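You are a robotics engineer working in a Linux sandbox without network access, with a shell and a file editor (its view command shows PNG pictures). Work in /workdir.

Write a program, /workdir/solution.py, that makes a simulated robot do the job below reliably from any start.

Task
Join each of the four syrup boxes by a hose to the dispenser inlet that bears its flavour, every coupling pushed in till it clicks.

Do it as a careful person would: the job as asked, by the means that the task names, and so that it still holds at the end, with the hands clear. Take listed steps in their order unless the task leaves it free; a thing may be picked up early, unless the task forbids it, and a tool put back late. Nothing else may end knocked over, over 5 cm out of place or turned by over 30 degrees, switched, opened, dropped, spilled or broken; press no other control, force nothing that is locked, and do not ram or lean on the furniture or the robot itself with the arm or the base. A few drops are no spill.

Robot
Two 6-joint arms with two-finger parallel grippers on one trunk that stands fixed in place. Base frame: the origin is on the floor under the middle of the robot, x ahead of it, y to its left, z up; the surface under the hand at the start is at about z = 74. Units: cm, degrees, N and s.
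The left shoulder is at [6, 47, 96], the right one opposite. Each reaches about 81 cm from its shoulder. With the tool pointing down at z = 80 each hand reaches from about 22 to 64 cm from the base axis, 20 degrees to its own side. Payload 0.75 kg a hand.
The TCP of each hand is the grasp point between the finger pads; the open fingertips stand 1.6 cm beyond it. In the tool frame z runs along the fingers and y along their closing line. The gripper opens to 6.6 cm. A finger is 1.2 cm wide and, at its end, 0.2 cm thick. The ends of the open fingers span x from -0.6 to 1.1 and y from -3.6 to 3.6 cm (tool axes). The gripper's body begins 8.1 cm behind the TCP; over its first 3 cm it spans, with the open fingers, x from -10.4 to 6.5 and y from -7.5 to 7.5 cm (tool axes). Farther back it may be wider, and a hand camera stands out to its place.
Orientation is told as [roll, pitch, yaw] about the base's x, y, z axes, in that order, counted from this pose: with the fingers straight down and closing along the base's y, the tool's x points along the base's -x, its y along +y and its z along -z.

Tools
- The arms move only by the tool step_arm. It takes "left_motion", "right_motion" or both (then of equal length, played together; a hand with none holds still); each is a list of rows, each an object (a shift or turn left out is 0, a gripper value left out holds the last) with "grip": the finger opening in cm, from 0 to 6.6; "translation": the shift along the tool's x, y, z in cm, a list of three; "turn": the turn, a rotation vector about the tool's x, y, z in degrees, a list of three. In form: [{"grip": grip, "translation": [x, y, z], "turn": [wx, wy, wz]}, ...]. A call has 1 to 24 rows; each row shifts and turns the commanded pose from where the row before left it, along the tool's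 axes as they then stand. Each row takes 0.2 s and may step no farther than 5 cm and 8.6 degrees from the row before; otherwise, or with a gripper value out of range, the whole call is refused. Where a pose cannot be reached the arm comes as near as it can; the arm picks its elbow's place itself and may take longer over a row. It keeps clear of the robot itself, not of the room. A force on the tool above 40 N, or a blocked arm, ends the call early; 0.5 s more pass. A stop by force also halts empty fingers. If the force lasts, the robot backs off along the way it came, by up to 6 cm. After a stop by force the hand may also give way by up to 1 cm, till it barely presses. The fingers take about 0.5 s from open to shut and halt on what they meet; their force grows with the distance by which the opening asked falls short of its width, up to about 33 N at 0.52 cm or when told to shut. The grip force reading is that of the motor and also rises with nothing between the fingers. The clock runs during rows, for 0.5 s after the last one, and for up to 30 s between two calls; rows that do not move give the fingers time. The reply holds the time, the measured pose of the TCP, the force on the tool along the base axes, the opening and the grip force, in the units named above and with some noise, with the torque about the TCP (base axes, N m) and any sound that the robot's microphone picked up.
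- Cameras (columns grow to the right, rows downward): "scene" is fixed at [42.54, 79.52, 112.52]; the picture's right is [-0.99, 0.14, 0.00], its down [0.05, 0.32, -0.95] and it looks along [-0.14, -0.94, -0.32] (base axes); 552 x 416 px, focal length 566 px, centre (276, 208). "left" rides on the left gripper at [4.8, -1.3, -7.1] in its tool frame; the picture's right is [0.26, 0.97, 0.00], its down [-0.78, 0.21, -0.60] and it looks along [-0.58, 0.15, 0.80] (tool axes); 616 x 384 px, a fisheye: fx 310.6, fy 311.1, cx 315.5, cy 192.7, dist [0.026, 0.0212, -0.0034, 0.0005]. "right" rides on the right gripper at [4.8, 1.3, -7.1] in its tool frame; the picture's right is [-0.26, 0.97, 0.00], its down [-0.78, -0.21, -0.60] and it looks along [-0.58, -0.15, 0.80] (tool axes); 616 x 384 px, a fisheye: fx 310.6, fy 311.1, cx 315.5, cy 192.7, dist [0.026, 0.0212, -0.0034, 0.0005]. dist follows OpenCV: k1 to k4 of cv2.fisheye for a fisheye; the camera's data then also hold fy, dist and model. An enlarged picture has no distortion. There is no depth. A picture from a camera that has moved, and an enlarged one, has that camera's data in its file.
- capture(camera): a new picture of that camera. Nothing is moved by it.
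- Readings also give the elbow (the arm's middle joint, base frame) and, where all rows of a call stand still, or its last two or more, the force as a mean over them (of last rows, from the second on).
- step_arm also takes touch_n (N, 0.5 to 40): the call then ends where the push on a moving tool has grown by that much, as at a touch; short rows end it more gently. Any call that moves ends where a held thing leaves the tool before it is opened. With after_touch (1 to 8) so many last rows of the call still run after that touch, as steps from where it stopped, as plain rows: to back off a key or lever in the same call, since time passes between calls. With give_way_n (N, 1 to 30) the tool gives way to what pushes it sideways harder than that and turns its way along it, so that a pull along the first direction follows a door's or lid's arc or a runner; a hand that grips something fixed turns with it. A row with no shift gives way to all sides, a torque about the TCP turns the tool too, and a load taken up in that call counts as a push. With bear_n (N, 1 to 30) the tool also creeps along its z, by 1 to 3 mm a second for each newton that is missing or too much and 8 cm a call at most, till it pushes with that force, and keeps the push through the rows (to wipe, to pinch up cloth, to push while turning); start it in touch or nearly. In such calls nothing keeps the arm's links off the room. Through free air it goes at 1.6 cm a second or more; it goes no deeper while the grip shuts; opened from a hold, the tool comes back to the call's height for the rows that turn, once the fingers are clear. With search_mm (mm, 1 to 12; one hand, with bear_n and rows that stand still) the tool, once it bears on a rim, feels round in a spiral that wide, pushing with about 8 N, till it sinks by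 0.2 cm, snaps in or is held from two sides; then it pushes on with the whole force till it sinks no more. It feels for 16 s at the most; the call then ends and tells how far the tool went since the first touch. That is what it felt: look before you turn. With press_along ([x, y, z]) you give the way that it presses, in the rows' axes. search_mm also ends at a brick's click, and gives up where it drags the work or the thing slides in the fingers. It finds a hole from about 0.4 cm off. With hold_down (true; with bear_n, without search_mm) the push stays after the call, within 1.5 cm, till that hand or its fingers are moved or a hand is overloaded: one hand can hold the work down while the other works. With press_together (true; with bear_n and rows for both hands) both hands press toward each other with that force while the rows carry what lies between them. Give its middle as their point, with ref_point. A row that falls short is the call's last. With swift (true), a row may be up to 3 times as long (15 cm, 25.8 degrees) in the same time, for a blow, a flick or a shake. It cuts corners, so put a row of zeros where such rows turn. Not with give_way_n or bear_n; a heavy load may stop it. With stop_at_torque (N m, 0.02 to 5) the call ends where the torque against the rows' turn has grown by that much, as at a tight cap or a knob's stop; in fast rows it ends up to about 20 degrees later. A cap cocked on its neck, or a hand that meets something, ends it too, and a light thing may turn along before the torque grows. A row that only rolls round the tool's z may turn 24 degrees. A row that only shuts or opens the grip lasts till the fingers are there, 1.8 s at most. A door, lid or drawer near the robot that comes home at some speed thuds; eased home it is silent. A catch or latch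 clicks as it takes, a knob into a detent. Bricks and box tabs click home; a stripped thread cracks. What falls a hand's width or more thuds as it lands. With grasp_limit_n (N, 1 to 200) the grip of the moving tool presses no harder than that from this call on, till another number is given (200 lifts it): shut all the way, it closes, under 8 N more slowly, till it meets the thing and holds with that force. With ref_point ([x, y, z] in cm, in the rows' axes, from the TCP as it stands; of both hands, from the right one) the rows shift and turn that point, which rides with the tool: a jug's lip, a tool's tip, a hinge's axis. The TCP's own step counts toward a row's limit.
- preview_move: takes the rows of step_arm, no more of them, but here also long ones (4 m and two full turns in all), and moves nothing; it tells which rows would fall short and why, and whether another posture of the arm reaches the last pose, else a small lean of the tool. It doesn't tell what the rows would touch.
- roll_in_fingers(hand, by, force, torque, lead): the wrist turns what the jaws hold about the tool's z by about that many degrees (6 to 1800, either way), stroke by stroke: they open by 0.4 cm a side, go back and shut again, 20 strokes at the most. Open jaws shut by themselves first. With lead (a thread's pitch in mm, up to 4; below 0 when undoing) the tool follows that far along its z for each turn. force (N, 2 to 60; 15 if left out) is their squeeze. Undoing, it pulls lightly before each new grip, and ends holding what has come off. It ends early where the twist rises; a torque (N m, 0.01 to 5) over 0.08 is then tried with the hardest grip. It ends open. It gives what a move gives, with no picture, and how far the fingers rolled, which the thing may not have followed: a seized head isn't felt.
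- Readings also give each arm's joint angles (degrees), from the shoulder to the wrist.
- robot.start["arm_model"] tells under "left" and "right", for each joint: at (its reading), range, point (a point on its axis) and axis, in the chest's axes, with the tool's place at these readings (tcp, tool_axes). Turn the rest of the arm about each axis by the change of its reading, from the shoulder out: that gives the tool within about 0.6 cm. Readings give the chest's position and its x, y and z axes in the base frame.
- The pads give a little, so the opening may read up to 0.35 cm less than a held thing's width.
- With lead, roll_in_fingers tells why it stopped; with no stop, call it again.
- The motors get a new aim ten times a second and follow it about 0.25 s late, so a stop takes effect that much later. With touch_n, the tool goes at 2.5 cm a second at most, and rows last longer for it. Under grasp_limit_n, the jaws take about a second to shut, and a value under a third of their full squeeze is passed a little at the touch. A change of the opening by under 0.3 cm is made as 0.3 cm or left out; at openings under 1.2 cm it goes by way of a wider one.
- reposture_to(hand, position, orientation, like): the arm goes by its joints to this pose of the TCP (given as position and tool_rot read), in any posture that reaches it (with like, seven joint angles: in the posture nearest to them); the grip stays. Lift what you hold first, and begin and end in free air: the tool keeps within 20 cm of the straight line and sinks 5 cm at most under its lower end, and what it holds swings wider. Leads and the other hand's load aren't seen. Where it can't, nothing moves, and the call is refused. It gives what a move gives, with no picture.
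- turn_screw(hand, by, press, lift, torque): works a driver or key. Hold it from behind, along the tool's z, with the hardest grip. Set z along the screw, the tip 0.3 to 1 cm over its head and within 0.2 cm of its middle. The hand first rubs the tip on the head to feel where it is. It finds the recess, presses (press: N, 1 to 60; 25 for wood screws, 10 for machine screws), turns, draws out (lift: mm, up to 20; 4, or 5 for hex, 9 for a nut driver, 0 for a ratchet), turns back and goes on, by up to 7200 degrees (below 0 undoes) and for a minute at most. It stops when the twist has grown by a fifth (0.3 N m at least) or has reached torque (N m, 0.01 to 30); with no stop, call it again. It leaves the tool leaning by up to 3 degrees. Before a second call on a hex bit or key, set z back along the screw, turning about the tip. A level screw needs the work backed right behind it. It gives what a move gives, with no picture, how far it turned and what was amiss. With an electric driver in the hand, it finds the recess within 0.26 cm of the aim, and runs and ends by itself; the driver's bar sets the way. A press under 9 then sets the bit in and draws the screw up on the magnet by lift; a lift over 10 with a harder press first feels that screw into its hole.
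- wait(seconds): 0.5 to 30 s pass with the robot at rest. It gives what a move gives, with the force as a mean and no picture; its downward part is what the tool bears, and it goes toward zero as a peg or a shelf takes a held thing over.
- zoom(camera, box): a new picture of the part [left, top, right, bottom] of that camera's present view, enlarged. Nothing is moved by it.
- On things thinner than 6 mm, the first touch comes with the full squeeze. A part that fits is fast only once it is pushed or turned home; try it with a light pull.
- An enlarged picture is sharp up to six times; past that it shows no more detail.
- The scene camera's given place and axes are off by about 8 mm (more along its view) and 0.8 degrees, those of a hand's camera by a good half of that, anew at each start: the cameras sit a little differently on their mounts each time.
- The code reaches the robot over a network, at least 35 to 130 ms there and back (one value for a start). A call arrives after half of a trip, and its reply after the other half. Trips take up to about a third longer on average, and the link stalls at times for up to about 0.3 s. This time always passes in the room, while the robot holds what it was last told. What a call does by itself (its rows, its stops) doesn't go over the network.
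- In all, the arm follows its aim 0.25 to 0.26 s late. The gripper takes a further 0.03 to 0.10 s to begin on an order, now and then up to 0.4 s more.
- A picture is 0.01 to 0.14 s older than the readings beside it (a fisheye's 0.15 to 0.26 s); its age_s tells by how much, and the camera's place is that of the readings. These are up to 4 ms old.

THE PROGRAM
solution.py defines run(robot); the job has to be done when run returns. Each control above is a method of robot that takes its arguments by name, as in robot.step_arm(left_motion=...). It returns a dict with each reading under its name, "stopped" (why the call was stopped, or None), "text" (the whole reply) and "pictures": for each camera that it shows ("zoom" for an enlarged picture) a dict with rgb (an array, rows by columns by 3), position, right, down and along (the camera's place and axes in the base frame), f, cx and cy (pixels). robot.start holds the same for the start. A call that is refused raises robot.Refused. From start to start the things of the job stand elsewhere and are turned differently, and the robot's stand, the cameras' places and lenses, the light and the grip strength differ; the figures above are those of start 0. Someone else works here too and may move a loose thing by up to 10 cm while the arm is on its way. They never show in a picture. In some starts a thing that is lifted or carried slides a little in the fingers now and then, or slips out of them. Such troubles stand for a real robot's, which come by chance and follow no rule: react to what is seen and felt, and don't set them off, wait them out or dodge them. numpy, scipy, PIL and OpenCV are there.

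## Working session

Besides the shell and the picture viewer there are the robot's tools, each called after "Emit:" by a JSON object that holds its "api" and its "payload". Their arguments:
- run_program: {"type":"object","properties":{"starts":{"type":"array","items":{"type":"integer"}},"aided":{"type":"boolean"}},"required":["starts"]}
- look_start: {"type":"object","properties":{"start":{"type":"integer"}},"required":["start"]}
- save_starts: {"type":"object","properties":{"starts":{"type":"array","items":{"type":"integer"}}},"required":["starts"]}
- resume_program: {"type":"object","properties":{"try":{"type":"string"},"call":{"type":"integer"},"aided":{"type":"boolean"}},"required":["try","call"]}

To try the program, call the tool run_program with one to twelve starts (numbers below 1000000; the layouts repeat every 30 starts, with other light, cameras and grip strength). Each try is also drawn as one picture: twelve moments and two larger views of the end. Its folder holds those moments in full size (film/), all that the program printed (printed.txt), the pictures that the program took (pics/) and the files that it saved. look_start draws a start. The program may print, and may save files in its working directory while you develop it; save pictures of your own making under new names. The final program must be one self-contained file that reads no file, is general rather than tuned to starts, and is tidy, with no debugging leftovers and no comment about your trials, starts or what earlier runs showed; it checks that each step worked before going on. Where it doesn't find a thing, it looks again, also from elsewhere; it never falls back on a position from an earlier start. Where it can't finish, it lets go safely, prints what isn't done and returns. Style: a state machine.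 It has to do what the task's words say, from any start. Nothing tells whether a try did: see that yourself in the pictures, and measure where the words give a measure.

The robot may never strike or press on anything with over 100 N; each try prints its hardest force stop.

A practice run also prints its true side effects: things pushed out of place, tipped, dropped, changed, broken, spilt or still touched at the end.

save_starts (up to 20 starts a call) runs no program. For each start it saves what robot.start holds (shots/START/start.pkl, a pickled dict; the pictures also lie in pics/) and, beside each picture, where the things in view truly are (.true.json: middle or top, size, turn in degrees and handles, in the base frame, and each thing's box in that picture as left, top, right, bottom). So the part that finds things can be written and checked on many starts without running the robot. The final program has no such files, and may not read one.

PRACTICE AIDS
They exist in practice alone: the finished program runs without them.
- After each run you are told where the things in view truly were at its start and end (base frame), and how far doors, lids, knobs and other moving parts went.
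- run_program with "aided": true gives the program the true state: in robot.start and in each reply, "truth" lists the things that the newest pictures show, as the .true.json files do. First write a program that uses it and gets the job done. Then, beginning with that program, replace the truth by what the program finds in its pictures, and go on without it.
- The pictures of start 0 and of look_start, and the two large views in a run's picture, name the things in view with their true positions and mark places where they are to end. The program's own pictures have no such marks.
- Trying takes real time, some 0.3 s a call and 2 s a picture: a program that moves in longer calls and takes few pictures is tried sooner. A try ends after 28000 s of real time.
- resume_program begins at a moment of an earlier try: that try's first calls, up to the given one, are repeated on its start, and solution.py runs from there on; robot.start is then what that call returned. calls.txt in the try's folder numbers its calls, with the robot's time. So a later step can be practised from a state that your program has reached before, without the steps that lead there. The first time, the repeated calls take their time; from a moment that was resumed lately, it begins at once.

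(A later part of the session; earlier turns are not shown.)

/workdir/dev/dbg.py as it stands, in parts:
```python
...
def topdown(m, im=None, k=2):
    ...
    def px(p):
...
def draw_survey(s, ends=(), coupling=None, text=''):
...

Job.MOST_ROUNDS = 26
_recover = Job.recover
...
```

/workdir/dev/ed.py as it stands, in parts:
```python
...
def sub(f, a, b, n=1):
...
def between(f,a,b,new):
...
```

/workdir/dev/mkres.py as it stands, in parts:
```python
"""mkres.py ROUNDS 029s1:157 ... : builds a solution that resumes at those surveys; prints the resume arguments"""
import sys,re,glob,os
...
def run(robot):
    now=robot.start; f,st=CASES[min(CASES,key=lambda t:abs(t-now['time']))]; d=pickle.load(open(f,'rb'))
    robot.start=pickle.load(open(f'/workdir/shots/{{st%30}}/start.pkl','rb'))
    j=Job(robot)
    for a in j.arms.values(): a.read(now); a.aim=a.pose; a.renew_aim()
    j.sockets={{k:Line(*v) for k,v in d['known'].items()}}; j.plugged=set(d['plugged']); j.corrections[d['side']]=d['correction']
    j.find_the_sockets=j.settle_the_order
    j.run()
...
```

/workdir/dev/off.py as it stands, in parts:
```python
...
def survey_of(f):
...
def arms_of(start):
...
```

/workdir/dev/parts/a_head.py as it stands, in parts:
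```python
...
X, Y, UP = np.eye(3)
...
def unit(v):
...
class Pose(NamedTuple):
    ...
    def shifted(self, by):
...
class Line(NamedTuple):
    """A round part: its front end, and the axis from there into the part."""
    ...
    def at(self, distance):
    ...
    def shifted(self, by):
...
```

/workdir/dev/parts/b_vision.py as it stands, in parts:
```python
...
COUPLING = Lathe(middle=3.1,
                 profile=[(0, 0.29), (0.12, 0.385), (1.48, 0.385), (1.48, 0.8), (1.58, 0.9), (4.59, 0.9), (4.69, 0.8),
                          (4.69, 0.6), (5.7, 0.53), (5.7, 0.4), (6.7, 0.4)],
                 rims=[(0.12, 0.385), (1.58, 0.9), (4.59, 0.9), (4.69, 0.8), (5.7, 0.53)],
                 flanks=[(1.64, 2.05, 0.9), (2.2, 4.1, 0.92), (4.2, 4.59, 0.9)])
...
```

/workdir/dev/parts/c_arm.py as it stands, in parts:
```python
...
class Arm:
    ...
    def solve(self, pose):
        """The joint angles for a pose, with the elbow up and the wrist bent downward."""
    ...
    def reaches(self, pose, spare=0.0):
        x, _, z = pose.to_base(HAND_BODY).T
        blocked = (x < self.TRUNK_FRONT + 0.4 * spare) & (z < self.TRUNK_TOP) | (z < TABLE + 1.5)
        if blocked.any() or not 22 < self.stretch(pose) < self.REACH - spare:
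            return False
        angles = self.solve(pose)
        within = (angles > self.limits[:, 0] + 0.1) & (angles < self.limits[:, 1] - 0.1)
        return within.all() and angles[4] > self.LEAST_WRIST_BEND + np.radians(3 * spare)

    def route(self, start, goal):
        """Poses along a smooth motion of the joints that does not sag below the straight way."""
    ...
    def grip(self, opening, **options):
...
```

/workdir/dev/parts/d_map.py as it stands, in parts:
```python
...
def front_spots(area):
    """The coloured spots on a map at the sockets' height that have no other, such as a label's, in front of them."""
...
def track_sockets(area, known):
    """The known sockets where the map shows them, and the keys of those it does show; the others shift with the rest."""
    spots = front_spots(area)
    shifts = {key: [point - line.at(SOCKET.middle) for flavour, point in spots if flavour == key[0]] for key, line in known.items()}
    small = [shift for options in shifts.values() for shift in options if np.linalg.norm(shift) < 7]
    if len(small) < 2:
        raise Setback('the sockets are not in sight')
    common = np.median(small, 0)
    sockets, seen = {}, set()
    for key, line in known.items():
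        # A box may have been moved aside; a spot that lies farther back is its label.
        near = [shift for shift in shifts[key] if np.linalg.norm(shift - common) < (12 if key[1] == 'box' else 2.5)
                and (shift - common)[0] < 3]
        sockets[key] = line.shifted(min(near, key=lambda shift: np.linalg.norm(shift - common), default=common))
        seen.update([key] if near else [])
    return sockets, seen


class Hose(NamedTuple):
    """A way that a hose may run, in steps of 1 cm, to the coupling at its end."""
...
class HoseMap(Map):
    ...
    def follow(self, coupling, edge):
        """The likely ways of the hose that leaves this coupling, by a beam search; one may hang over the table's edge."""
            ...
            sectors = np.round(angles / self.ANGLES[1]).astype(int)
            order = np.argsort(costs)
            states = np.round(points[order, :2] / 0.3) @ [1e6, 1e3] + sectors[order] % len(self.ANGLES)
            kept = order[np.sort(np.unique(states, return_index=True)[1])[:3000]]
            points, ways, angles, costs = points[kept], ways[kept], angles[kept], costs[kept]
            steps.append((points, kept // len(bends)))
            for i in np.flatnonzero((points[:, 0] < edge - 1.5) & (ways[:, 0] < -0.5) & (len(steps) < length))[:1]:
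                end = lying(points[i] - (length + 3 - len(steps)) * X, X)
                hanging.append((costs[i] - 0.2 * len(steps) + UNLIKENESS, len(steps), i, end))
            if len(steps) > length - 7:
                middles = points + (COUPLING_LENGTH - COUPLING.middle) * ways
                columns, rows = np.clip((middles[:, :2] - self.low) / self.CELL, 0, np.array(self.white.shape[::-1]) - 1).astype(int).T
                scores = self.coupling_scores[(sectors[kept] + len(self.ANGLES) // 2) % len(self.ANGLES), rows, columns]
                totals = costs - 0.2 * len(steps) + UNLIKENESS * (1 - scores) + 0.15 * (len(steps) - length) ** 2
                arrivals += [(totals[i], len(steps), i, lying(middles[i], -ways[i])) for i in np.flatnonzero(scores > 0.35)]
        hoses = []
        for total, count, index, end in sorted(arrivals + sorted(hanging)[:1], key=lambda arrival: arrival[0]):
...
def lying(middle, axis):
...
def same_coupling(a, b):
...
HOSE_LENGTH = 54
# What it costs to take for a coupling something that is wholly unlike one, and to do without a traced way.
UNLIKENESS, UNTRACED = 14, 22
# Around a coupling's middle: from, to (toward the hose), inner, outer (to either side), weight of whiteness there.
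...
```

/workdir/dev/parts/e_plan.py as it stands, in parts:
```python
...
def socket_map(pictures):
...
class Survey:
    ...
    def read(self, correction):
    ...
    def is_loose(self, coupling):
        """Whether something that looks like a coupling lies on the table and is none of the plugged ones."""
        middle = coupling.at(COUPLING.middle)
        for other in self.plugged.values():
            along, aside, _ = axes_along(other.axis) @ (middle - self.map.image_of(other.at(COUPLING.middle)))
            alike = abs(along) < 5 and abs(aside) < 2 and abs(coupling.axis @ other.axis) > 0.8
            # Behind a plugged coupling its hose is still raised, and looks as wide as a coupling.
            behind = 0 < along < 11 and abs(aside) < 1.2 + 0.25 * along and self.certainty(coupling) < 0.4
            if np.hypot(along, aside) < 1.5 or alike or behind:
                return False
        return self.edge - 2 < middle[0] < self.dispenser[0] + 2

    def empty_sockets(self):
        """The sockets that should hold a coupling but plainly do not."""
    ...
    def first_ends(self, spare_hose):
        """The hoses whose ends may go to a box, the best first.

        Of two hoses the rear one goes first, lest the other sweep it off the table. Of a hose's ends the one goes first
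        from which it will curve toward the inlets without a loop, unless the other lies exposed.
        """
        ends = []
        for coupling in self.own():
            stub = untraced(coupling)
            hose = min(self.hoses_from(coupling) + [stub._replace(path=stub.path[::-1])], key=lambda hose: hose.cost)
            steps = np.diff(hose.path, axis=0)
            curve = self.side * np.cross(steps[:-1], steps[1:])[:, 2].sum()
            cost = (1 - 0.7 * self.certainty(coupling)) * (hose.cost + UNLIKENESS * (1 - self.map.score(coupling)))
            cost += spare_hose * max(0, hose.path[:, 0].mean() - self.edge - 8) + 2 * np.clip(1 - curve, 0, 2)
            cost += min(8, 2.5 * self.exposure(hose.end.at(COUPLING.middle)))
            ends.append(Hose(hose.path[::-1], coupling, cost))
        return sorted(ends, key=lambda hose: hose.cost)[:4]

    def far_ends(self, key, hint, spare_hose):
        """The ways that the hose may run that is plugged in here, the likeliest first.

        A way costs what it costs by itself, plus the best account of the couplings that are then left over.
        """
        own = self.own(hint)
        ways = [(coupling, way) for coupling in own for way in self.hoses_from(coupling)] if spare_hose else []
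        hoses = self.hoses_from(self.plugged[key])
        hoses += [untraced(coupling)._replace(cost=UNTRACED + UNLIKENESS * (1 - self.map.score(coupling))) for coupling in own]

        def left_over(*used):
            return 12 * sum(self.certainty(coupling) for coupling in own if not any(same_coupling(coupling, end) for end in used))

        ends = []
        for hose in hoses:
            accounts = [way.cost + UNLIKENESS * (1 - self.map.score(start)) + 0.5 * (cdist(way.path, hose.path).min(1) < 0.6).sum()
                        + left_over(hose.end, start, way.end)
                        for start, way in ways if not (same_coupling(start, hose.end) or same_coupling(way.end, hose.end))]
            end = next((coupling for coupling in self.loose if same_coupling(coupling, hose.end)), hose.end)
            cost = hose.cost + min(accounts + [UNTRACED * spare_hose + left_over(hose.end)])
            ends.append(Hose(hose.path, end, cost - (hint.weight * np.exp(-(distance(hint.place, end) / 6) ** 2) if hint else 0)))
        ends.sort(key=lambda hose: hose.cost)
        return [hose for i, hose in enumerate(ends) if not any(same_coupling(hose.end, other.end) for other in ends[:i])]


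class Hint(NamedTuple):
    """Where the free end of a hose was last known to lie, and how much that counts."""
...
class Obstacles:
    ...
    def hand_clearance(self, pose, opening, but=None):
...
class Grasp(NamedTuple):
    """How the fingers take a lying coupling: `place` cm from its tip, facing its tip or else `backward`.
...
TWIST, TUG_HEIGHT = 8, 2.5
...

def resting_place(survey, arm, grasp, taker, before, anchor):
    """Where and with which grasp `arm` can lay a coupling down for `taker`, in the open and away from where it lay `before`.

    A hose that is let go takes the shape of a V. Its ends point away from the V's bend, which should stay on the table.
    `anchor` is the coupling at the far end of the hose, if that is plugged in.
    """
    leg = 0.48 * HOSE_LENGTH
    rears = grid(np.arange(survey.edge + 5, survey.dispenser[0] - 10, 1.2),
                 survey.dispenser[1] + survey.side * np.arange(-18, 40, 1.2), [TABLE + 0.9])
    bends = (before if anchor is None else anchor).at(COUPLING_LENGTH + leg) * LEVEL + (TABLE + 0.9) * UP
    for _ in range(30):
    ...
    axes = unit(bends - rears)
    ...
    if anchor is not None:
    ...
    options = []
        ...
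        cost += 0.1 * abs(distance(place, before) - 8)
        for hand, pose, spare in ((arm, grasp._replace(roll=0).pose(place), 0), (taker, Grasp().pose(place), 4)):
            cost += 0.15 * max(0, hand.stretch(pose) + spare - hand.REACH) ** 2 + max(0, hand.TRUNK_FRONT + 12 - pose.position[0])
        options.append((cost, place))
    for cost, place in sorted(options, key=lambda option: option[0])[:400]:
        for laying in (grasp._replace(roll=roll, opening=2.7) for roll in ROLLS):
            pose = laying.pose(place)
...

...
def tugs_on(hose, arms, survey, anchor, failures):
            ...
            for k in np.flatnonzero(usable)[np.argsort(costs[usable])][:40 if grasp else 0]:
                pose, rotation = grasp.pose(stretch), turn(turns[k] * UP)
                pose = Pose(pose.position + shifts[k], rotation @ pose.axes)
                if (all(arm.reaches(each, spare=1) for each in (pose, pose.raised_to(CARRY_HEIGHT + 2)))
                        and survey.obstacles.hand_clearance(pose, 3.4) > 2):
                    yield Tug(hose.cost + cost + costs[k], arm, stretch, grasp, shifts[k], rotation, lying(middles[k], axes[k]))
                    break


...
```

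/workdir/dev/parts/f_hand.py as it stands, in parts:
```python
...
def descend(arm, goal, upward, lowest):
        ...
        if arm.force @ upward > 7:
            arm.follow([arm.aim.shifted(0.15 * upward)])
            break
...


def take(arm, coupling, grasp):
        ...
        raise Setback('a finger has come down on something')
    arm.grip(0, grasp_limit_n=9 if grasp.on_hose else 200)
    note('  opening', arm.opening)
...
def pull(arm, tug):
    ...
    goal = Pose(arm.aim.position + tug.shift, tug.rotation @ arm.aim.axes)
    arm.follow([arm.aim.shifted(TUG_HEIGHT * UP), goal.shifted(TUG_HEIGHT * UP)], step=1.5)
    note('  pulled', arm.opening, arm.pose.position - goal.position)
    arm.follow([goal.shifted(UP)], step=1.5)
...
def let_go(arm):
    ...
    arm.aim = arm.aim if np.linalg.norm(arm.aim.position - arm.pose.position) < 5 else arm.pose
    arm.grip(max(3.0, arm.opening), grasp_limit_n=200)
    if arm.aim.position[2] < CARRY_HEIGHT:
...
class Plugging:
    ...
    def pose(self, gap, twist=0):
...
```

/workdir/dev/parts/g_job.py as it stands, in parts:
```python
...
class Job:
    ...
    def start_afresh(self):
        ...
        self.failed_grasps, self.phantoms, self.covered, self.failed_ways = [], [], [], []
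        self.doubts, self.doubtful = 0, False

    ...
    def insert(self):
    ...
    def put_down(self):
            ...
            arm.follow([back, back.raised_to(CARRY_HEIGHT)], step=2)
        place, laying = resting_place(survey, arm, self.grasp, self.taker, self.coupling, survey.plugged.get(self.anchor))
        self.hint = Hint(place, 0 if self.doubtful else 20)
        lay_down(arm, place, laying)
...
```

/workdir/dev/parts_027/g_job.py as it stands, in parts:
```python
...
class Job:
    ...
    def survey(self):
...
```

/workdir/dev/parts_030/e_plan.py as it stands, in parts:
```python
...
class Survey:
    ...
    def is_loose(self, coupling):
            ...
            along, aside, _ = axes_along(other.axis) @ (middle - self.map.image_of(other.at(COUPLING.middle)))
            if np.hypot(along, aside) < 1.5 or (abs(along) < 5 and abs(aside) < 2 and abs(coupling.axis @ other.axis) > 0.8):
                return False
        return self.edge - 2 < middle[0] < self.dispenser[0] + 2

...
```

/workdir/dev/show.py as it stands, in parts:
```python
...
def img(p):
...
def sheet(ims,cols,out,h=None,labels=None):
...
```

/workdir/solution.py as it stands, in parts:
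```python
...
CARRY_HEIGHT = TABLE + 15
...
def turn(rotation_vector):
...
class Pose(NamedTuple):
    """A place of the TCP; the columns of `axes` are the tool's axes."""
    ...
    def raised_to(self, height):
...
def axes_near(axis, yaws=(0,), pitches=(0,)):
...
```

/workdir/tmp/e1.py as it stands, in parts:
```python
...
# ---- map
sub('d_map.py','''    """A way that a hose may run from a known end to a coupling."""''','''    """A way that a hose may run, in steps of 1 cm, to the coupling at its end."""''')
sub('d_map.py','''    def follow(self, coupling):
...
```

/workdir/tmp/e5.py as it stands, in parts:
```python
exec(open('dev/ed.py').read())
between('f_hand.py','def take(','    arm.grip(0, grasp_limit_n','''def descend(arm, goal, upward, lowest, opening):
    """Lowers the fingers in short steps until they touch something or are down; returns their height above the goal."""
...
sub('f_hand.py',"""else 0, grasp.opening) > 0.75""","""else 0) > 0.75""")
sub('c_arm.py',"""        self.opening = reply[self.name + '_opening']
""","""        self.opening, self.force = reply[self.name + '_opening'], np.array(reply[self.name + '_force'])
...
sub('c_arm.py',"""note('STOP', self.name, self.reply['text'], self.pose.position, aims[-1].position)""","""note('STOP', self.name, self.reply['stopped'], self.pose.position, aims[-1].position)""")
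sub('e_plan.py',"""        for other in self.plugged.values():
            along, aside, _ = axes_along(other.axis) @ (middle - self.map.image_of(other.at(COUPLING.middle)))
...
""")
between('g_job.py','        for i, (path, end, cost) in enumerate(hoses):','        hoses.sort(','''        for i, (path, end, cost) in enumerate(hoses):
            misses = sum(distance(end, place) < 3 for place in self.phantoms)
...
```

```bash
cd /workdir; for d in 033_start10 034_start1; do grep -E "ends|plan|SETB|opening|pulled|lying|stretch" runs/$d/log.txt | sed -E 's/Grasp\(place=/G(/; s/(tilt|roll|opening|backward|on_hose)=//g' | cut -c1-140; grep -B2 "opening [0-9]" runs/$d/log.txt | grep down; done; python3 dev/maps.py 3 270 033s10:0,1,2 034s1:0,1,2,3,4
```

```text
  ends 23.4@[-16.64  29.98] 25.9@[18.16  0.48] 46.7@[39.75  3.68] 50.4@[33.35  3.68] #2
SETBACK choose it is not clear which coupling ends the hose #2
  ends 23.7@[10.38 58.5 ] 23.8@[18.06  0.48] 40.8@[16.57 31.04] 46.1@[39.65  3.68] #3
  plan 86.21 left L([22.17 27.2  74.9 ] [ 0.95 -0.31  0.  ]) G(3.1, 20, 0, 3, False, True) draw_free doubtful #3
  stretch [-0.12 -0.38  0.  ] 0.93 #5
  stretch [-0.06 -0.19  0.  ] 0.91 #6
  opening 0.58 #7
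  pulled 0.54 [-0.6   0.33  1.96] #7
  ends 12.1@[-16.86  20.48] 15.0@[18.   -9.91] 29.7@[23.31 20.15] 36.0@[39.8   3.69] #8
  plan 64.34 left L([22.63 20.36 74.9 ] [0.97 0.24 0.  ]) G(3.1, 20, 0, 3, False, True) draw_free doubtful #8
  stretch [-0.02  0.1   0.  ] 0.91 #10
  stretch [ 0.03 -0.12  0.  ] 0.91 #11
  opening 2.06 #12
SETBACK pick the fingers do not hold what they should #12
  ends 16.6@[ 17.9  -10.37] 25.4@[-16.18  20.34] 32.4@[16.5  47.43] 39.1@[ 44.11 -12.77] #13
  plan 58.25 left L([21.88 20.34 74.9 ] [0.96 0.26 0.  ]) G(3.1, 20, 0, 3, False, True) draw_free  #13
  stretch [0. 0. 0.] 0.94 #15
  stretch [0. 0. 0.] 0.90 #16
  opening 2.24 #17
SETBACK pick the fingers do not hold what they should #17
   down [-0.01  0.06 -0.07] [-4.7  4.3  5.1] #7
   down [-0.01  0.05 -0.07] [-2.9  2.1 11.9] #7
   down [-0.12  0.07 -0.12] [-5.2  2.6  4.9] #12
   down [-0.09  0.05 -0.12] [-5.4  5.4 14.6] #12
   down [-0.12  0.18 -0.11] [-3.7  2.5  3.6] #17
   down [-0.1   0.15 -0.12] [-4.   2.8 12.4] #17
  ends 13.8@[ -4.75 -38.62] 29.4@[ 25.57 -30.5 ] #2
  plan 51.54 right L([ 24.72 -42.11  74.9 ] [0.84 0.54 0.  ]) G(3.1, 0, -10, 3, False, True) draw_free  #2
  stretch [ 0.16 -0.25  0.  ] 0.78 #4
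  stretch [ 0.1  -0.13  0.  ] 0.79 #5
  opening 0.64 #6
SETBACK draw_free a pose is out of reach #6
SETBACK release a pose is out of reach #6
  ends 12.0@[ -8.54 -32.28] 28.9@[ 26.35 -33.88] 29.4@[ 30.33 -25.2 ] #7
  plan 52.60 right L([ 21.64 -33.82  74.9 ] [1.   0.05 0.  ]) G(3.1, 20, 0, 3, False, True) draw_free  #7
  stretch [0. 0. 0.] 0.63 #9
  stretch [ 0.   -0.04  0.  ] 0.62 #10
  opening 1.30 #11
SETBACK pick the fingers do not hold what they should #11
  ends 18.0@[ -8.77 -31.7 ] 18.3@[ 40.94 -19.86] 27.4@[47.4  13.29] 31.8@[ 25.62 -32.45] #12
  plan 62.26 right L([ 27.44 -32.59  74.9 ] [0.96 0.28 0.  ]) G(3.1, 0, 0, 3, False, True) draw_free  #12
  stretch [ 0.14 -0.48  0.  ] 0.87 #14
  stretch [ 0.02 -0.08  0.  ] 0.88 #15
  opening 0.62 #16
SETBACK draw_free a pose is out of reach #16
  ends 12.8@[ -7.95 -32.38] 28.3@[ 25.82 -34.  ] 28.4@[ 27.56 -26.57] #17
  plan 58.02 right L([ 29.29 -33.29  74.9 ] [0.93 0.36 0.  ]) G(3.1, 0, 0, 3, True, True) draw_free  #17
  stretch [ 0.22 -0.56  0.  ] 0.89 #19
  stretch [ 0.01 -0.04  0.  ] 0.88 #20
  opening 0.60 #21
  pulled 0.60 [-0.03  0.54  2.42] #21
   down [-0.02 -0.1   0.1 ] [-1.4 -2.2  2.1] #6
   down [-0.03 -0.04  0.  ] [-3.9 -2.1  9.4] #6
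   down [-0.12 -0.01  0.23] [-2.8 -1.2  3.4] #11
   down [-0.12  0.01  0.09] [-4.9 -1.4 10. ] #11
   down [-0.15 -0.05  0.04] [-1.9  0.2  2.2] #16
   down [-0.08 -0.1  -0.06] [-5.  -0.7  9. ] #16
   down [ 0.    0.05 -0.04] [2.3 0.5 1.9] #21
   down [-0.01  0.01 -0.05] [-4.  -1.7 11.6] #21
```

View /workdir/tmp/v.png

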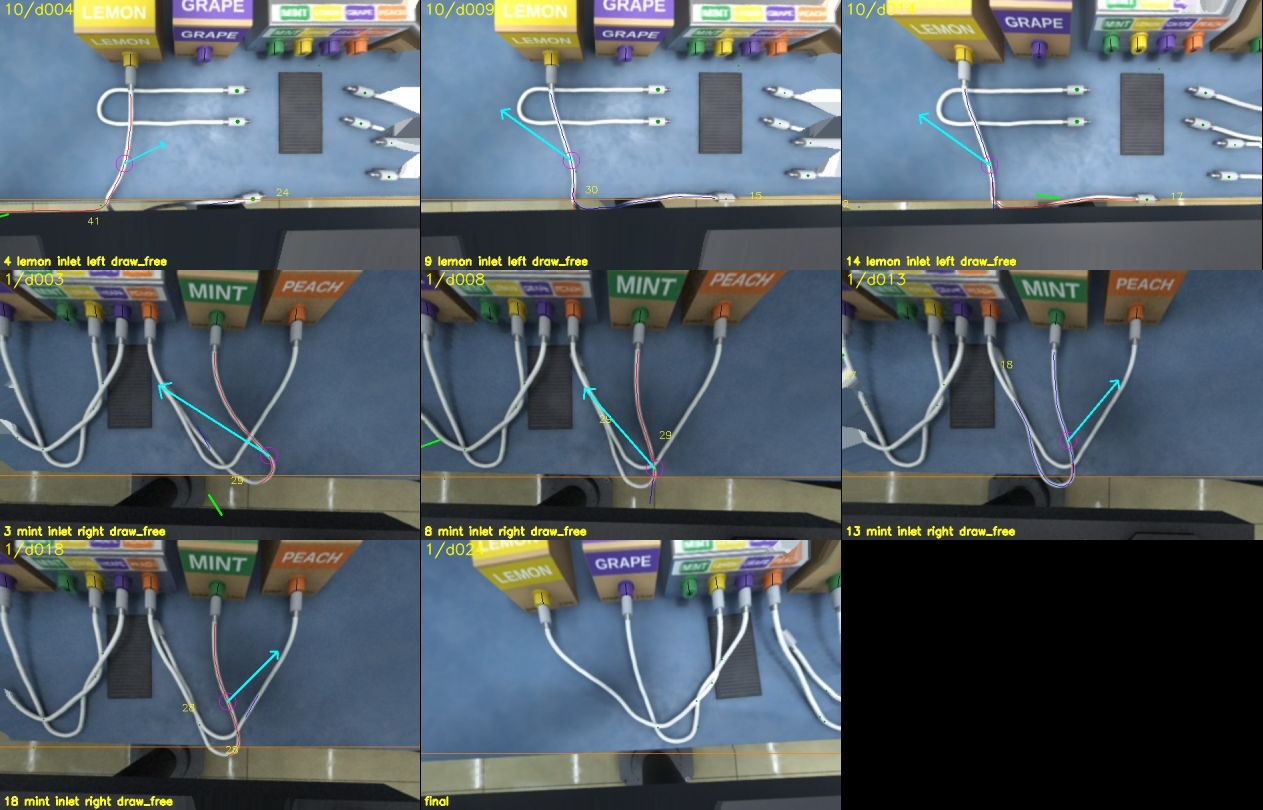

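```bash
cd /workdir; cat > tmp/e6.py <<'E'
exec(open('dev/ed.py').read())
between('e_plan.py',"            alike = abs(along) < 5","        return self.edge - 2","""            if np.hypot(along, aside) < 1.5 or (abs(along) < 5 and abs(aside) < 2 and abs(coupling.axis @ other.axis) > 0.8):
                return False
""")
sub('d_map.py',"hanging.append((costs[i] - 0.2 * len(steps) + UNLIKENESS,","hanging.append((costs[i] - 0.2 * len(steps) + HANGING,")
sub('d_map.py',"""# What it costs to take for a coupling something that is wholly unlike one, and to do without a traced way.
UNLIKENESS, UNTRACED = 14, 22""","""# What it costs to take for a coupling something wholly unlike one, to do without seeing one, and without a traced way.
UNLIKENESS, HANGING, UNTRACED = 14, 17, 22""")
sub('e_plan.py',"""            cost += spare_hose * max(0, hose.path[:, 0].mean() - self.edge - 8) + 2 * np.clip(1 - curve, 0, 2)
            cost += min(8, 2.5 * self.exposure(hose.end.at(COUPLING.middle)))
            ends.append(Hose(hose.path[::-1], coupling, cost))
""","""            cost += spare_hose * max(0, hose.path[:, 0].mean() - self.edge - 8)
            exposure = self.exposure(hose.end.at(COUPLING.middle))
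            ends.append(Hose(hose.path[::-1], coupling, cost + 2 * np.clip(1 - curve, 0, 2) + min(30, 0.5 * exposure * (exposure + 4))))
            ends += [hose._replace(cost=cost + 4)] * int(exposure > 4)
""")
sub('e_plan.py',"        return sorted(ends, key=lambda hose: hose.cost)[:4]\n","        return best_for_each_end(ends)[:4]\n")
sub('e_plan.py',"""        ends.sort(key=lambda hose: hose.cost)
        return [hose for i, hose in enumerate(ends) if not any(same_coupling(hose.end, other.end) for other in ends[:i])]

""","""        return best_for_each_end(ends)


def best_for_each_end(hoses):
    hoses = sorted(hoses, key=lambda hose: hose.cost)
    return [hose for i, hose in enumerate(hoses) if not any(same_coupling(hose.end, other.end) for other in hoses[:i])]

""")
sub('f_hand.py',"arm.follow([arm.aim.shifted(0.15 * upward)])","arm.follow([arm.aim.shifted(0.25 * upward)])")
sub('f_hand.py',"grasp_limit_n=9 if","grasp_limit_n=15 if")
sub('f_hand.py',"""    arm.follow([arm.aim.shifted(TUG_HEIGHT * UP), goal.shifted(TUG_HEIGHT * UP)], step=1.5)
""","""    raised = arm.aim.shifted(TUG_HEIGHT * UP)
    arm.follow([raised] + arm.route(raised, goal.shifted(TUG_HEIGHT * UP)), step=1.5)
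""")
sub('mkres.py',"    j.find_the_sockets=","    j.hint=d['hint'] and Hint(Line(*d['hint'][0]),d['hint'][1])\n    j.find_the_sockets=")
E
python3 tmp/e6.py; python3 dev/mkres.py 3 029s1:157 029s3:55 029s4:139 029s5:154 029s10:21
```

```text
029_start1 483 s157
029_start3 200 s055
029_start4 410 s139
029_start5 506 s154
029_start10 84 s021
```

Emit:
{"api": "resume_program", "payload": {"try": "029_start1", "call": 483}}

```text
start 1: the program ran to its end; ended at 795 s after 136 calls; force stops 0; side effects: none; picture: runs/035_start1/film.png
truly, at the start (base frame, cm): syrup hose middle [29.7, 13.8, 74.5]; hose coupling middle [27.5, -2.1, 74.9], turned -178.0 degrees; hose coupling middle [33.9, -1.7, 74.9], turned -180.0 degrees; syrup hose middle [46.6, 16.6, 74.5]; hose coupling middle [39.8, 2.3, 74.9], turned 161.0 degrees; hose coupling middle [45.9, 0.3, 74.9], turned 161.0 degrees; syrup hose middle [29.7, -43.0, 74.8]; hose coupling middle [27.9, -26.8, 74.9], turned -3.0 degrees; hose coupling middle [33.9, -27.7, 74.9], turned -14.0 degrees; syrup hose middle [38.3, -37.1, 74.5]; hose coupling middle [40.9, -20.9, 74.9], turned 164.0 degrees; hose coupling middle [47.0, -23.9, 74.9], turned 160.0 degrees; drip mat middle [40.5, -11.5, 74.2], turned -89.0 degrees; grape syrup box middle [62.9, 9.0, 79.7], turned -90.0 degrees; syrup dispenser middle [62.9, -10.0, 89.0], turned -90.0 degrees; mint syrup box middle [61.9, -29.8, 79.7], turned -93.0 degrees
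truly, at the end (base frame, cm): syrup hose middle [36.2, 5.9, 76.3]; hose coupling middle [49.9, -7.5, 78.1], turned 99.0 degrees; hose coupling middle [49.2, 24.2, 78.2], turned 101.0 degrees; syrup hose middle [35.3, 0.0, 76.0]; hose coupling middle [49.8, -12.4, 78.2], turned 91.0 degrees; hose coupling middle [49.9, 9.0, 78.2], turned 92.0 degrees; syrup hose middle [35.3, -30.6, 76.4]; hose coupling middle [49.8, -17.5, 78.2], turned -89.0 degrees; hose coupling middle [49.9, -43.4, 78.2], turned -90.0 degrees; syrup hose middle [34.9, -15.5, 76.2]; hose coupling middle [49.8, -2.5, 78.2], turned -89.0 degrees; hose coupling middle [48.8, -29.2, 78.2], turned 68.0 degrees; peach syrup box middle [63.0, -43.5, 79.7], turned -90.0 degrees; mint syrup box middle [61.9, -29.8, 79.7], turned -93.0 degrees; drip mat middle [40.6, -11.9, 74.2], turned -88.0 degrees; lemon syrup box middle [62.1, 25.6, 79.7], turned -84.0 degrees
rounds 4 setbacks 1 plugged 8
```

Emit:
{"api": "resume_program", "payload": {"try": "029_start4", "call": 410}}

```text
start 4: the program ran to its end; ended at 695 s after 88 calls; force stops 0; side effects: none; picture: runs/036_start4/film.png
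truly, at the start (base frame, cm): syrup hose middle [37.0, 37.4, 74.7]; hose coupling middle [27.8, 24.1, 74.9], turned 156.0 degrees; hose coupling middle [33.7, 21.6, 74.9], turned 159.0 degrees; syrup hose middle [42.8, 32.5, 74.7]; hose coupling middle [42.3, 16.0, 74.9], turned 7.0 degrees; hose coupling middle [49.8, 18.0, 74.9], turned 13.0 degrees; syrup hose middle [27.2, -15.2, 74.5]; hose coupling middle [26.3, 0.9, 74.9], turned 171.0 degrees; hose coupling middle [32.7, 0.0, 74.9], turned 170.0 degrees; syrup hose middle [38.0, -20.6, 74.5]; hose coupling middle [38.0, -4.4, 74.9], turned 168.0 degrees; hose coupling middle [44.2, -5.7, 74.9], turned 167.0 degrees; grape syrup box middle [60.7, 29.6, 79.7], turned -91.0 degrees; lemon syrup box middle [62.9, 43.5, 79.7], turned -90.0 degrees; drip mat middle [39.5, 9.8, 74.2], turned -91.0 degrees; syrup dispenser middle [62.9, 10.0, 89.0], turned -90.0 degrees
truly, at the end (base frame, cm): syrup hose middle [32.8, 27.5, 76.5]; hose coupling middle [49.3, 14.7, 78.2], turned -97.0 degrees; hose coupling middle [45.2, 40.3, 78.2], turned -82.0 degrees; syrup hose middle [35.5, 36.3, 75.5]; hose coupling middle [31.1, 23.9, 74.9], turned -26.0 degrees; hose coupling middle [48.6, 33.7, 74.9], turned 43.0 degrees; syrup hose middle [34.8, -9.5, 76.2]; hose coupling middle [48.5, 4.6, 78.2], turned -92.0 degrees; hose coupling middle [49.4, -24.1, 78.2], turned 72.0 degrees; syrup hose middle [35.9, 5.1, 76.0]; hose coupling middle [49.6, 19.5, 78.2], turned 84.0 degrees; hose coupling middle [49.9, -10.0, 78.2], turned 86.0 degrees; lemon syrup box middle [58.2, 41.9, 79.7], turned -83.0 degrees; grape syrup box middle [60.7, 29.6, 79.7], turned -91.0 degrees; peach syrup box middle [62.4, -25.6, 79.7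], turned -97.0 degrees; drip mat middle [39.5, 9.8, 74.2], turned -91.0 degrees
rounds 4 setbacks 3 plugged 5
Not done: no coupling has clicked into the lemon box.
Not done: no coupling has clicked into the grape box.
Not done: no coupling has clicked into the grape inlet.
```

```bash
cd /workdir; cat > dev/lg.sh <<'E'
#!/bin/bash
# lg.sh RUN [from [to]] : condensed log
grep -E "${P:-ends|plan|SETB|opening [0-9]|pulled|lying|stretch|EMPTY|PLUGGED|STOP|rest}" runs/${1/s/_start}/log.txt | awk -F'#' -v a=${2:-0} -v b=${3:-9999} '$NF>=a && $NF<=b' | sed -E 's/Grasp\(place=/G(/; s/(tilt|roll|opening|backward|on_hose)=//g; s/, False, False//; s/ +/ /g; s/ 74.9 \]/]/' | cut -c1-${W:-130}
E
chmod +x dev/lg.sh; dev/lg.sh 035s1; dev/lg.sh 036s4; grep -E "guess" runs/029_start4/log.txt; python3 dev/maps.py 3 270 035s1:0,1,2 036s4:0,1,2 029s4:4,5,6
```

```text
 ends 10.2@[ 45.68 -16.87] 12.4@[ 42.76 -44.57] 14.5@[ 45.87 -45.85] 15.8@[ 41.81 -29.8 ] #2
 plan 13.24 right L([ 48.33 -15.47] [-0.88 -0.47 -0. ]) G(3.3, 25, -10, 3.4) carry #2
 lying [ 3.08 -1.67 -3.42] [-0.95 -0.31 -0.01] 0.37 #5
 lying [ 2.58 -1.53 -1.52] [-0.96 -0.27 -0.03] 0.34 #6
SETBACK go_to_coupling the coupling does not lie open where it was #6
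 ends 4.0@[ 40.7 -19.82] 8.3@[ 47.56 -15.34] 10.0@[ 43.62 -16.88] 13.8@[ 42.41 -43.91] #7
 plan 25.33 right L([ 39.17 -20.33] [-0.89 -0.46 0. ]) G(3.1, 0, 0, 3, False, True) draw_free #7
 stretch [ 0.28 -0.53 0. ] 0.96 #9
 stretch [ 0.05 -0.11 0. ] 0.96 #10
 opening 0.62 #11
 pulled 0.62 [ 1.03 -0.27 2.21] #11
 ends -0.3@[ 35.1 -16.13] 22.6@[ 42.21 -43.65] 24.3@[ 45.06 -44.73] 25.8@[ 46.67 -15.58] #12
 plan 1.28 right L([ 36.6 -13.53] [-0.5 -0.87 0. ]) G(3.3, 35, 10, 3.4) carry #12
 lying [ 0.87 -0.5 1.01] [-0.6 -0.8 -0.06] 0.90 #15
 lying [ 0.15 -0.05 0.02] [-0.6 -0.8 -0.07] 0.84 #16
 opening 1.64 #16
PLUGGED ('mint', 'inlet') #29
 ends 4.4@[48.84 27.64] 16.0@[49.06 31.45] 19.0@[47.61 6.24] 21.5@[47.09 45.37] #2
 plan 23.99 left L([44.04 35.97] [-0.82 0.57 0. ]) G(3.1, 0, 0, 3, True, True) draw_free #2
 stretch [0.34 0.49 0. ] 0.96 #4
 stretch [0. 0. 0.] 0.95 #5
 opening 0.66 #6
 pulled 0.63 [ 1.44 -0.77 2.52] #6
STOP left None [28.45 36.57 78.58] [28.24 36.91 91. ] #6
SETBACK release a pose is out of reach #6
EMPTY {('lemon', 'box')} #7
 ends 41.6@[46.3 41.02] 44.4@[48.47 33.54] 52.3@[30.15 23.72] 56.2@[47.77 7.91] #8
SETBACK choose it is not clear which coupling ends the hose #8
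SETBACK release 6.61 is not a number from 0 to 6.6 #8
  guess [0.25 1.04 0.23] #9
  guess [-0.02  1.34  0.47] #33
  guess [0.69 0.82 0.34] #55
  guess [ 0.3  -0.99  0.02] #79
  guess [-1.56 -0.39 -0.29] #101
  guess [-1.9  -0.05 -0.03] #124
```

View /workdir/tmp/v.png

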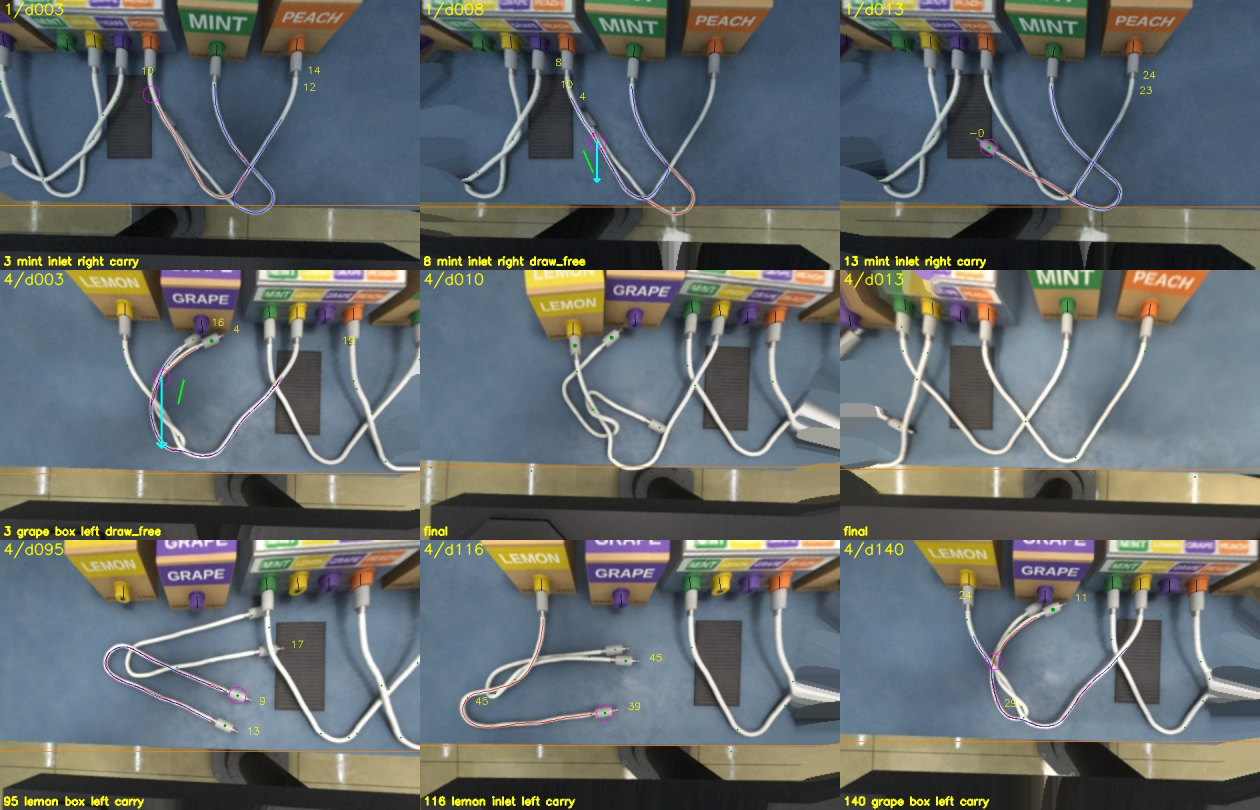

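```bash
cd /workdir; ls runs/036_start4/ runs/036_start4/film | tr '\n' ' '; sed -n 20,50p runs/036_start4/calls.txt | tr '\n' ';'; grep -A8 "opening 0.66" runs/036_start4/log.txt | cut -c1-150; python3 - <<'E'
import sys,glob
sys.path.insert(0,'dev')
from show import sheet,img
fs=sorted(glob.glob('runs/036_start4/film/*')); print(len(fs))
sheet([img(f) for f in fs[-6:]],3,'tmp/v.png',300,[f.split('/')[-1] for f in fs[-6:]])
E
```

```text
runs/036_start4/: calls.txt d001_loc_C.jpg d003_map.jpg d004_above.jpg d005_above.jpg d006_above.jpg d010_map.jpg d011_loc_C.jpg d013_map.jpg film film.png log.txt pics printed.txt s002.pkl s007.pkl s008.pkl s009.pkl s012.pkl solution.py  runs/036_start4/film: 00_0s.png 01_24s.png 02_66s.png 03_88s.png 04_130s.png 05_162s.png 06_229s.png 07_288s.png 08_397s.png 09_500s.png 10_655s.png 11_695s.png 20 22.2 s capture;21 23.7 s step_arm;22 23.8 s capture;23 25.4 s step_arm;24 25.6 s capture;25 28.9 s step_arm;26 29.0 s capture;27 30.5 s step_arm;28 30.6 s capture;29 32.0 s step_arm;30 32.1 s capture;31 33.6 s step_arm;32 33.7 s capture;33 35.3 s step_arm;34 35.4 s capture;35 44.3 s step_arm;36 44.4 s capture;37 47.8 s step_arm;38 47.9 s capture;39 48.0 s zoom;40 51.6 s step_arm;41 51.7 s capture;42 51.8 s zoom;43 53.2 s step_arm;44 54.2 s step_arm;45 55.3 s step_arm;46 56.4 s step_arm;47 57.4 s step_arm;48 59.6 s step_arm;49 60.5 s reposture_to;50 65.9 s step_arm;  opening 0.66 #6
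[588] draw_free #6
  pulled 0.63 [ 1.44 -0.77  2.52] #6
[630] release #6
STOP left None [28.45 36.57 78.58] [28.24 36.91 91.  ] #6
SETBACK release a pose is out of reach #6
[633] look #6
  survey s007 #7
EMPTY {('lemon', 'box')} #7
12
```

View /workdir/tmp/v.png

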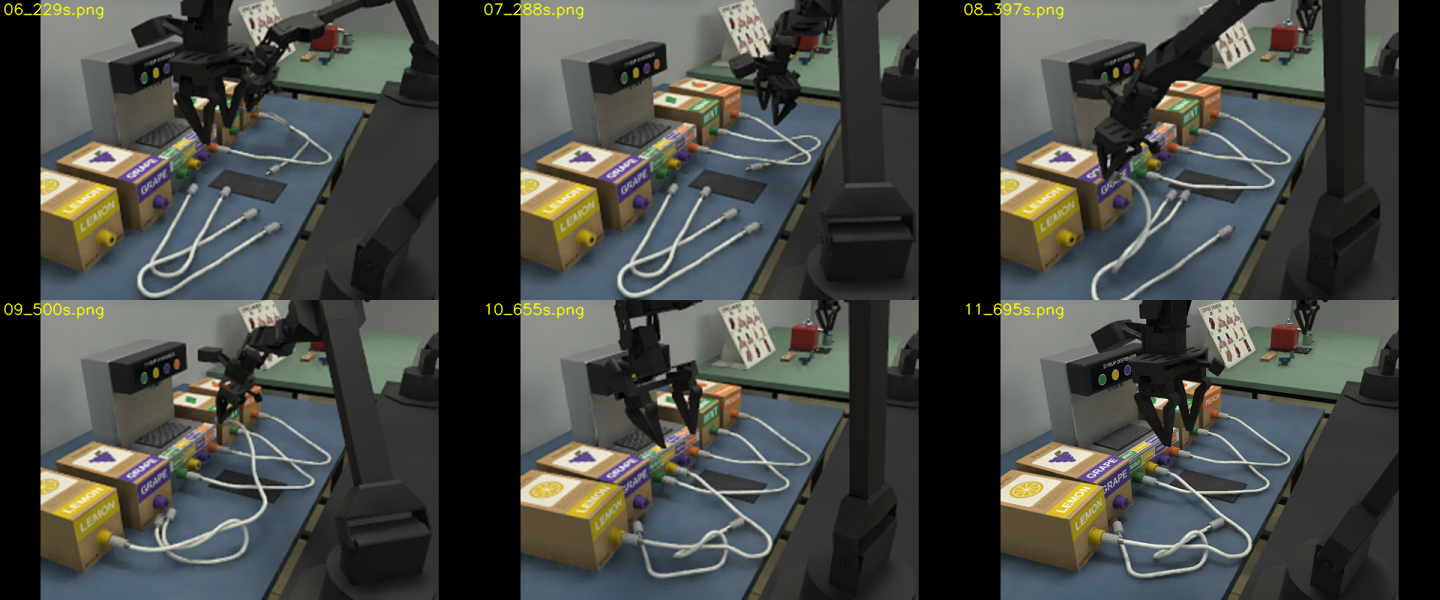

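```bash
cd /workdir; cat > tmp/t45.py <<'E'
exec(open('dev/off.py').read())
A=arms_of(4); a=A[1]; print(np.degrees(a.limits).round())
c=lying(np.array([41.5,37.7,0]),unit(np.array([-.82,.57,0]))); g=Grasp(3.1,0,0,3,True,True); p=g.pose(c)
print(np.degrees(a.solve(p)).round(),np.degrees(a.solve(p.shifted([-14,0,0]))).round())
s=survey_of('runs/036_start4/s007.pkl'); print(s.empty_sockets(),{k:v.origin for k,v in s.sockets.items() if k[1]=='box'},s.d['known'][('lemon','box')])
m=socket_map(s.pictures); im,px=topdown(m,k=1.5)
for f,p in front_spots(m): cv2.circle(im,px(p),4,(255,0,0),1)
sheet([draw_survey(s),im],2,'tmp/v.png',300)
E
python3 tmp/t45.py
```

```text
[[-175.  175.]
 [-104.   70.]
 [   2.  178.]
 [-175.  175.]
 [-105.  126.]
 [-175.  175.]]
[ 15.  27. 117.   0.  36. 160.] [ 23.  14. 146.   0.  21. 169.]
{('lemon', 'box')} {('lemon', 'box'): array([50.4 , 47.59, 78.2 ]), ('grape', 'box'): array([48.6 , 29.74, 78.2 ]), ('mint', 'box'): array([49.  , -8.04, 78.2 ]), ('peach', 'box'): array([ 49.41, -21.11,  78.2 ])} (array([51.6 , 43.43, 78.2 ]), array([ 1.  , -0.01, -0.  ]))
```

View /workdir/tmp/v.png

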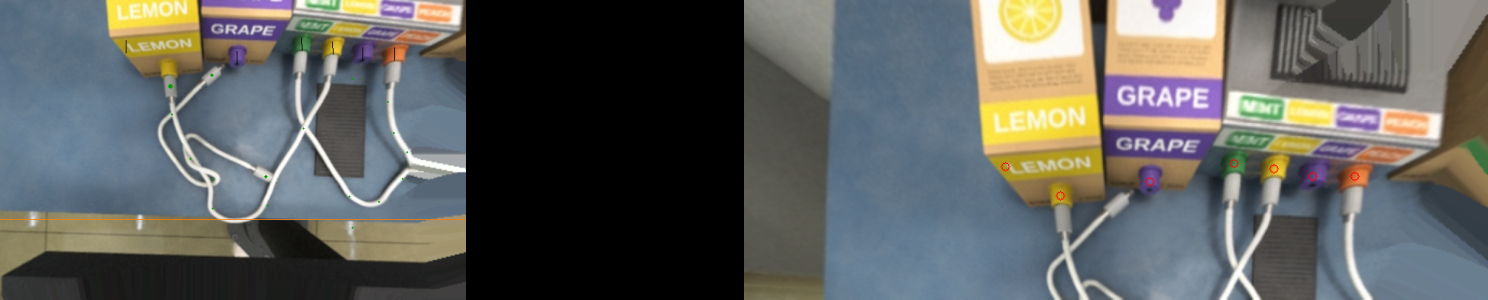

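```bash
cd /workdir; cat > tmp/e7.py <<'E'
exec(open('dev/ed.py').read())
sub('c_arm.py',"""        within = (angles > self.limits[:, 0] + 0.1) & (angles < self.limits[:, 1] - 0.1)
""","""        margins = 0.1 + spare * np.array([0, 0, 0, 0, 0, 0.15])
        within = (angles > self.limits[:, 0] + margins) & (angles < self.limits[:, 1] - margins)
""")
sub('e_plan.py',"""                pose, rotation = grasp.pose(stretch), turn(turns[k] * UP)
                pose = Pose(pose.position + shifts[k], rotation @ pose.axes)
                if (all(arm.reaches(each, spare=1) for each in (pose, pose.raised_to(CARRY_HEIGHT + 2)))
                        and survey.obstacles.hand_clearance(pose, 3.4) > 2):
""","""                start, rotation = grasp.pose(stretch), turn(turns[k] * UP)
                pose = Pose(start.position + shifts[k], rotation @ start.axes)
                if (all(arm.reaches(each, spare=1.5) for each in (pose, pose.raised_to(CARRY_HEIGHT + 2)))
                        and np.abs(arm.solve(pose) - arm.solve(start)).max() < np.pi / 2
                        and survey.obstacles.hand_clearance(pose, 3.4) > 2):
""")
sub('f_hand.py',"arm.grip(max(3.0, arm.opening), grasp_limit_n=200)","arm.grip(np.clip(arm.opening, 3.0, 6.6), grasp_limit_n=200)")
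sub('d_map.py',"""        sockets[key] = line.shifted(min(near, key=lambda shift: np.linalg.norm(shift - common), default=common))
""","""        sockets[key] = line.shifted(min(near, key=lambda shift: shift[0] + 0.3 * np.linalg.norm(shift - common), default=common))
""")
sub('e_plan.py',"""        for hand, pose, spare in ((arm, grasp._replace(roll=0).pose(place), 0), (taker, Grasp().pose(place), 4)):
            cost += 0.15 * max(0, hand.stretch(pose) + spare - hand.REACH) ** 2 + max(0, hand.TRUNK_FRONT + 12 - pose.position[0])
        options.append((cost, place))
""","""        cost += 2 * survey.exposure(place.at(COUPLING.middle) - X)
        cost += 0.15 * max(0, arm.stretch(grasp._replace(roll=0).pose(place)) - arm.REACH) ** 2
        # A coupling that is let go swings a little.
        stretch = max(taker.stretch(Grasp().pose(lying(place.at(COUPLING.middle), swung))) for swung in axes_near(axis, (-20, 20)))
        options.append((cost + 0.15 * max(0, stretch + spare - taker.REACH) ** 2, place))
""")
sub('e_plan.py',"def resting_place(survey, arm, grasp, taker, before, anchor):","def resting_place(survey, arm, grasp, taker, spare, before, anchor):")
sub('e_plan.py','''    """Where and with which grasp `arm` can lay a coupling down for `taker`, in the open and away from where it lay `before`.
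''','''    """Where and with which grasp `arm` can lay a coupling down: in the open, away from where it lay `before`,
    and where `taker` reaches it with some to `spare`.
''')
sub('g_job.py',"""        place, laying = resting_place(survey, arm, self.grasp, self.taker, self.coupling, survey.plugged.get(self.anchor))
""","""        self.shifts += 1
        place, laying = resting_place(survey, arm, self.grasp, self.taker, min(2 * self.shifts + 1, 8),
                                      self.coupling, survey.plugged.get(self.anchor))
""")
sub('g_job.py',"self.doubts, self.doubtful = 0, False","self.shifts, self.doubts, self.doubtful = 0, 0, False")
E
python3 tmp/e7.py; sed -i 's/^Job.MOST_ROUNDS = 26/Job.MOST_ROUNDS = 28/' dev/dbg.py; dev/build.sh dev/dbg.py; python3 -c "import ast;ast.parse(open('solution.py').read())"; rm -rf runs/02[0-6]_*
```

```text
(no output)
```

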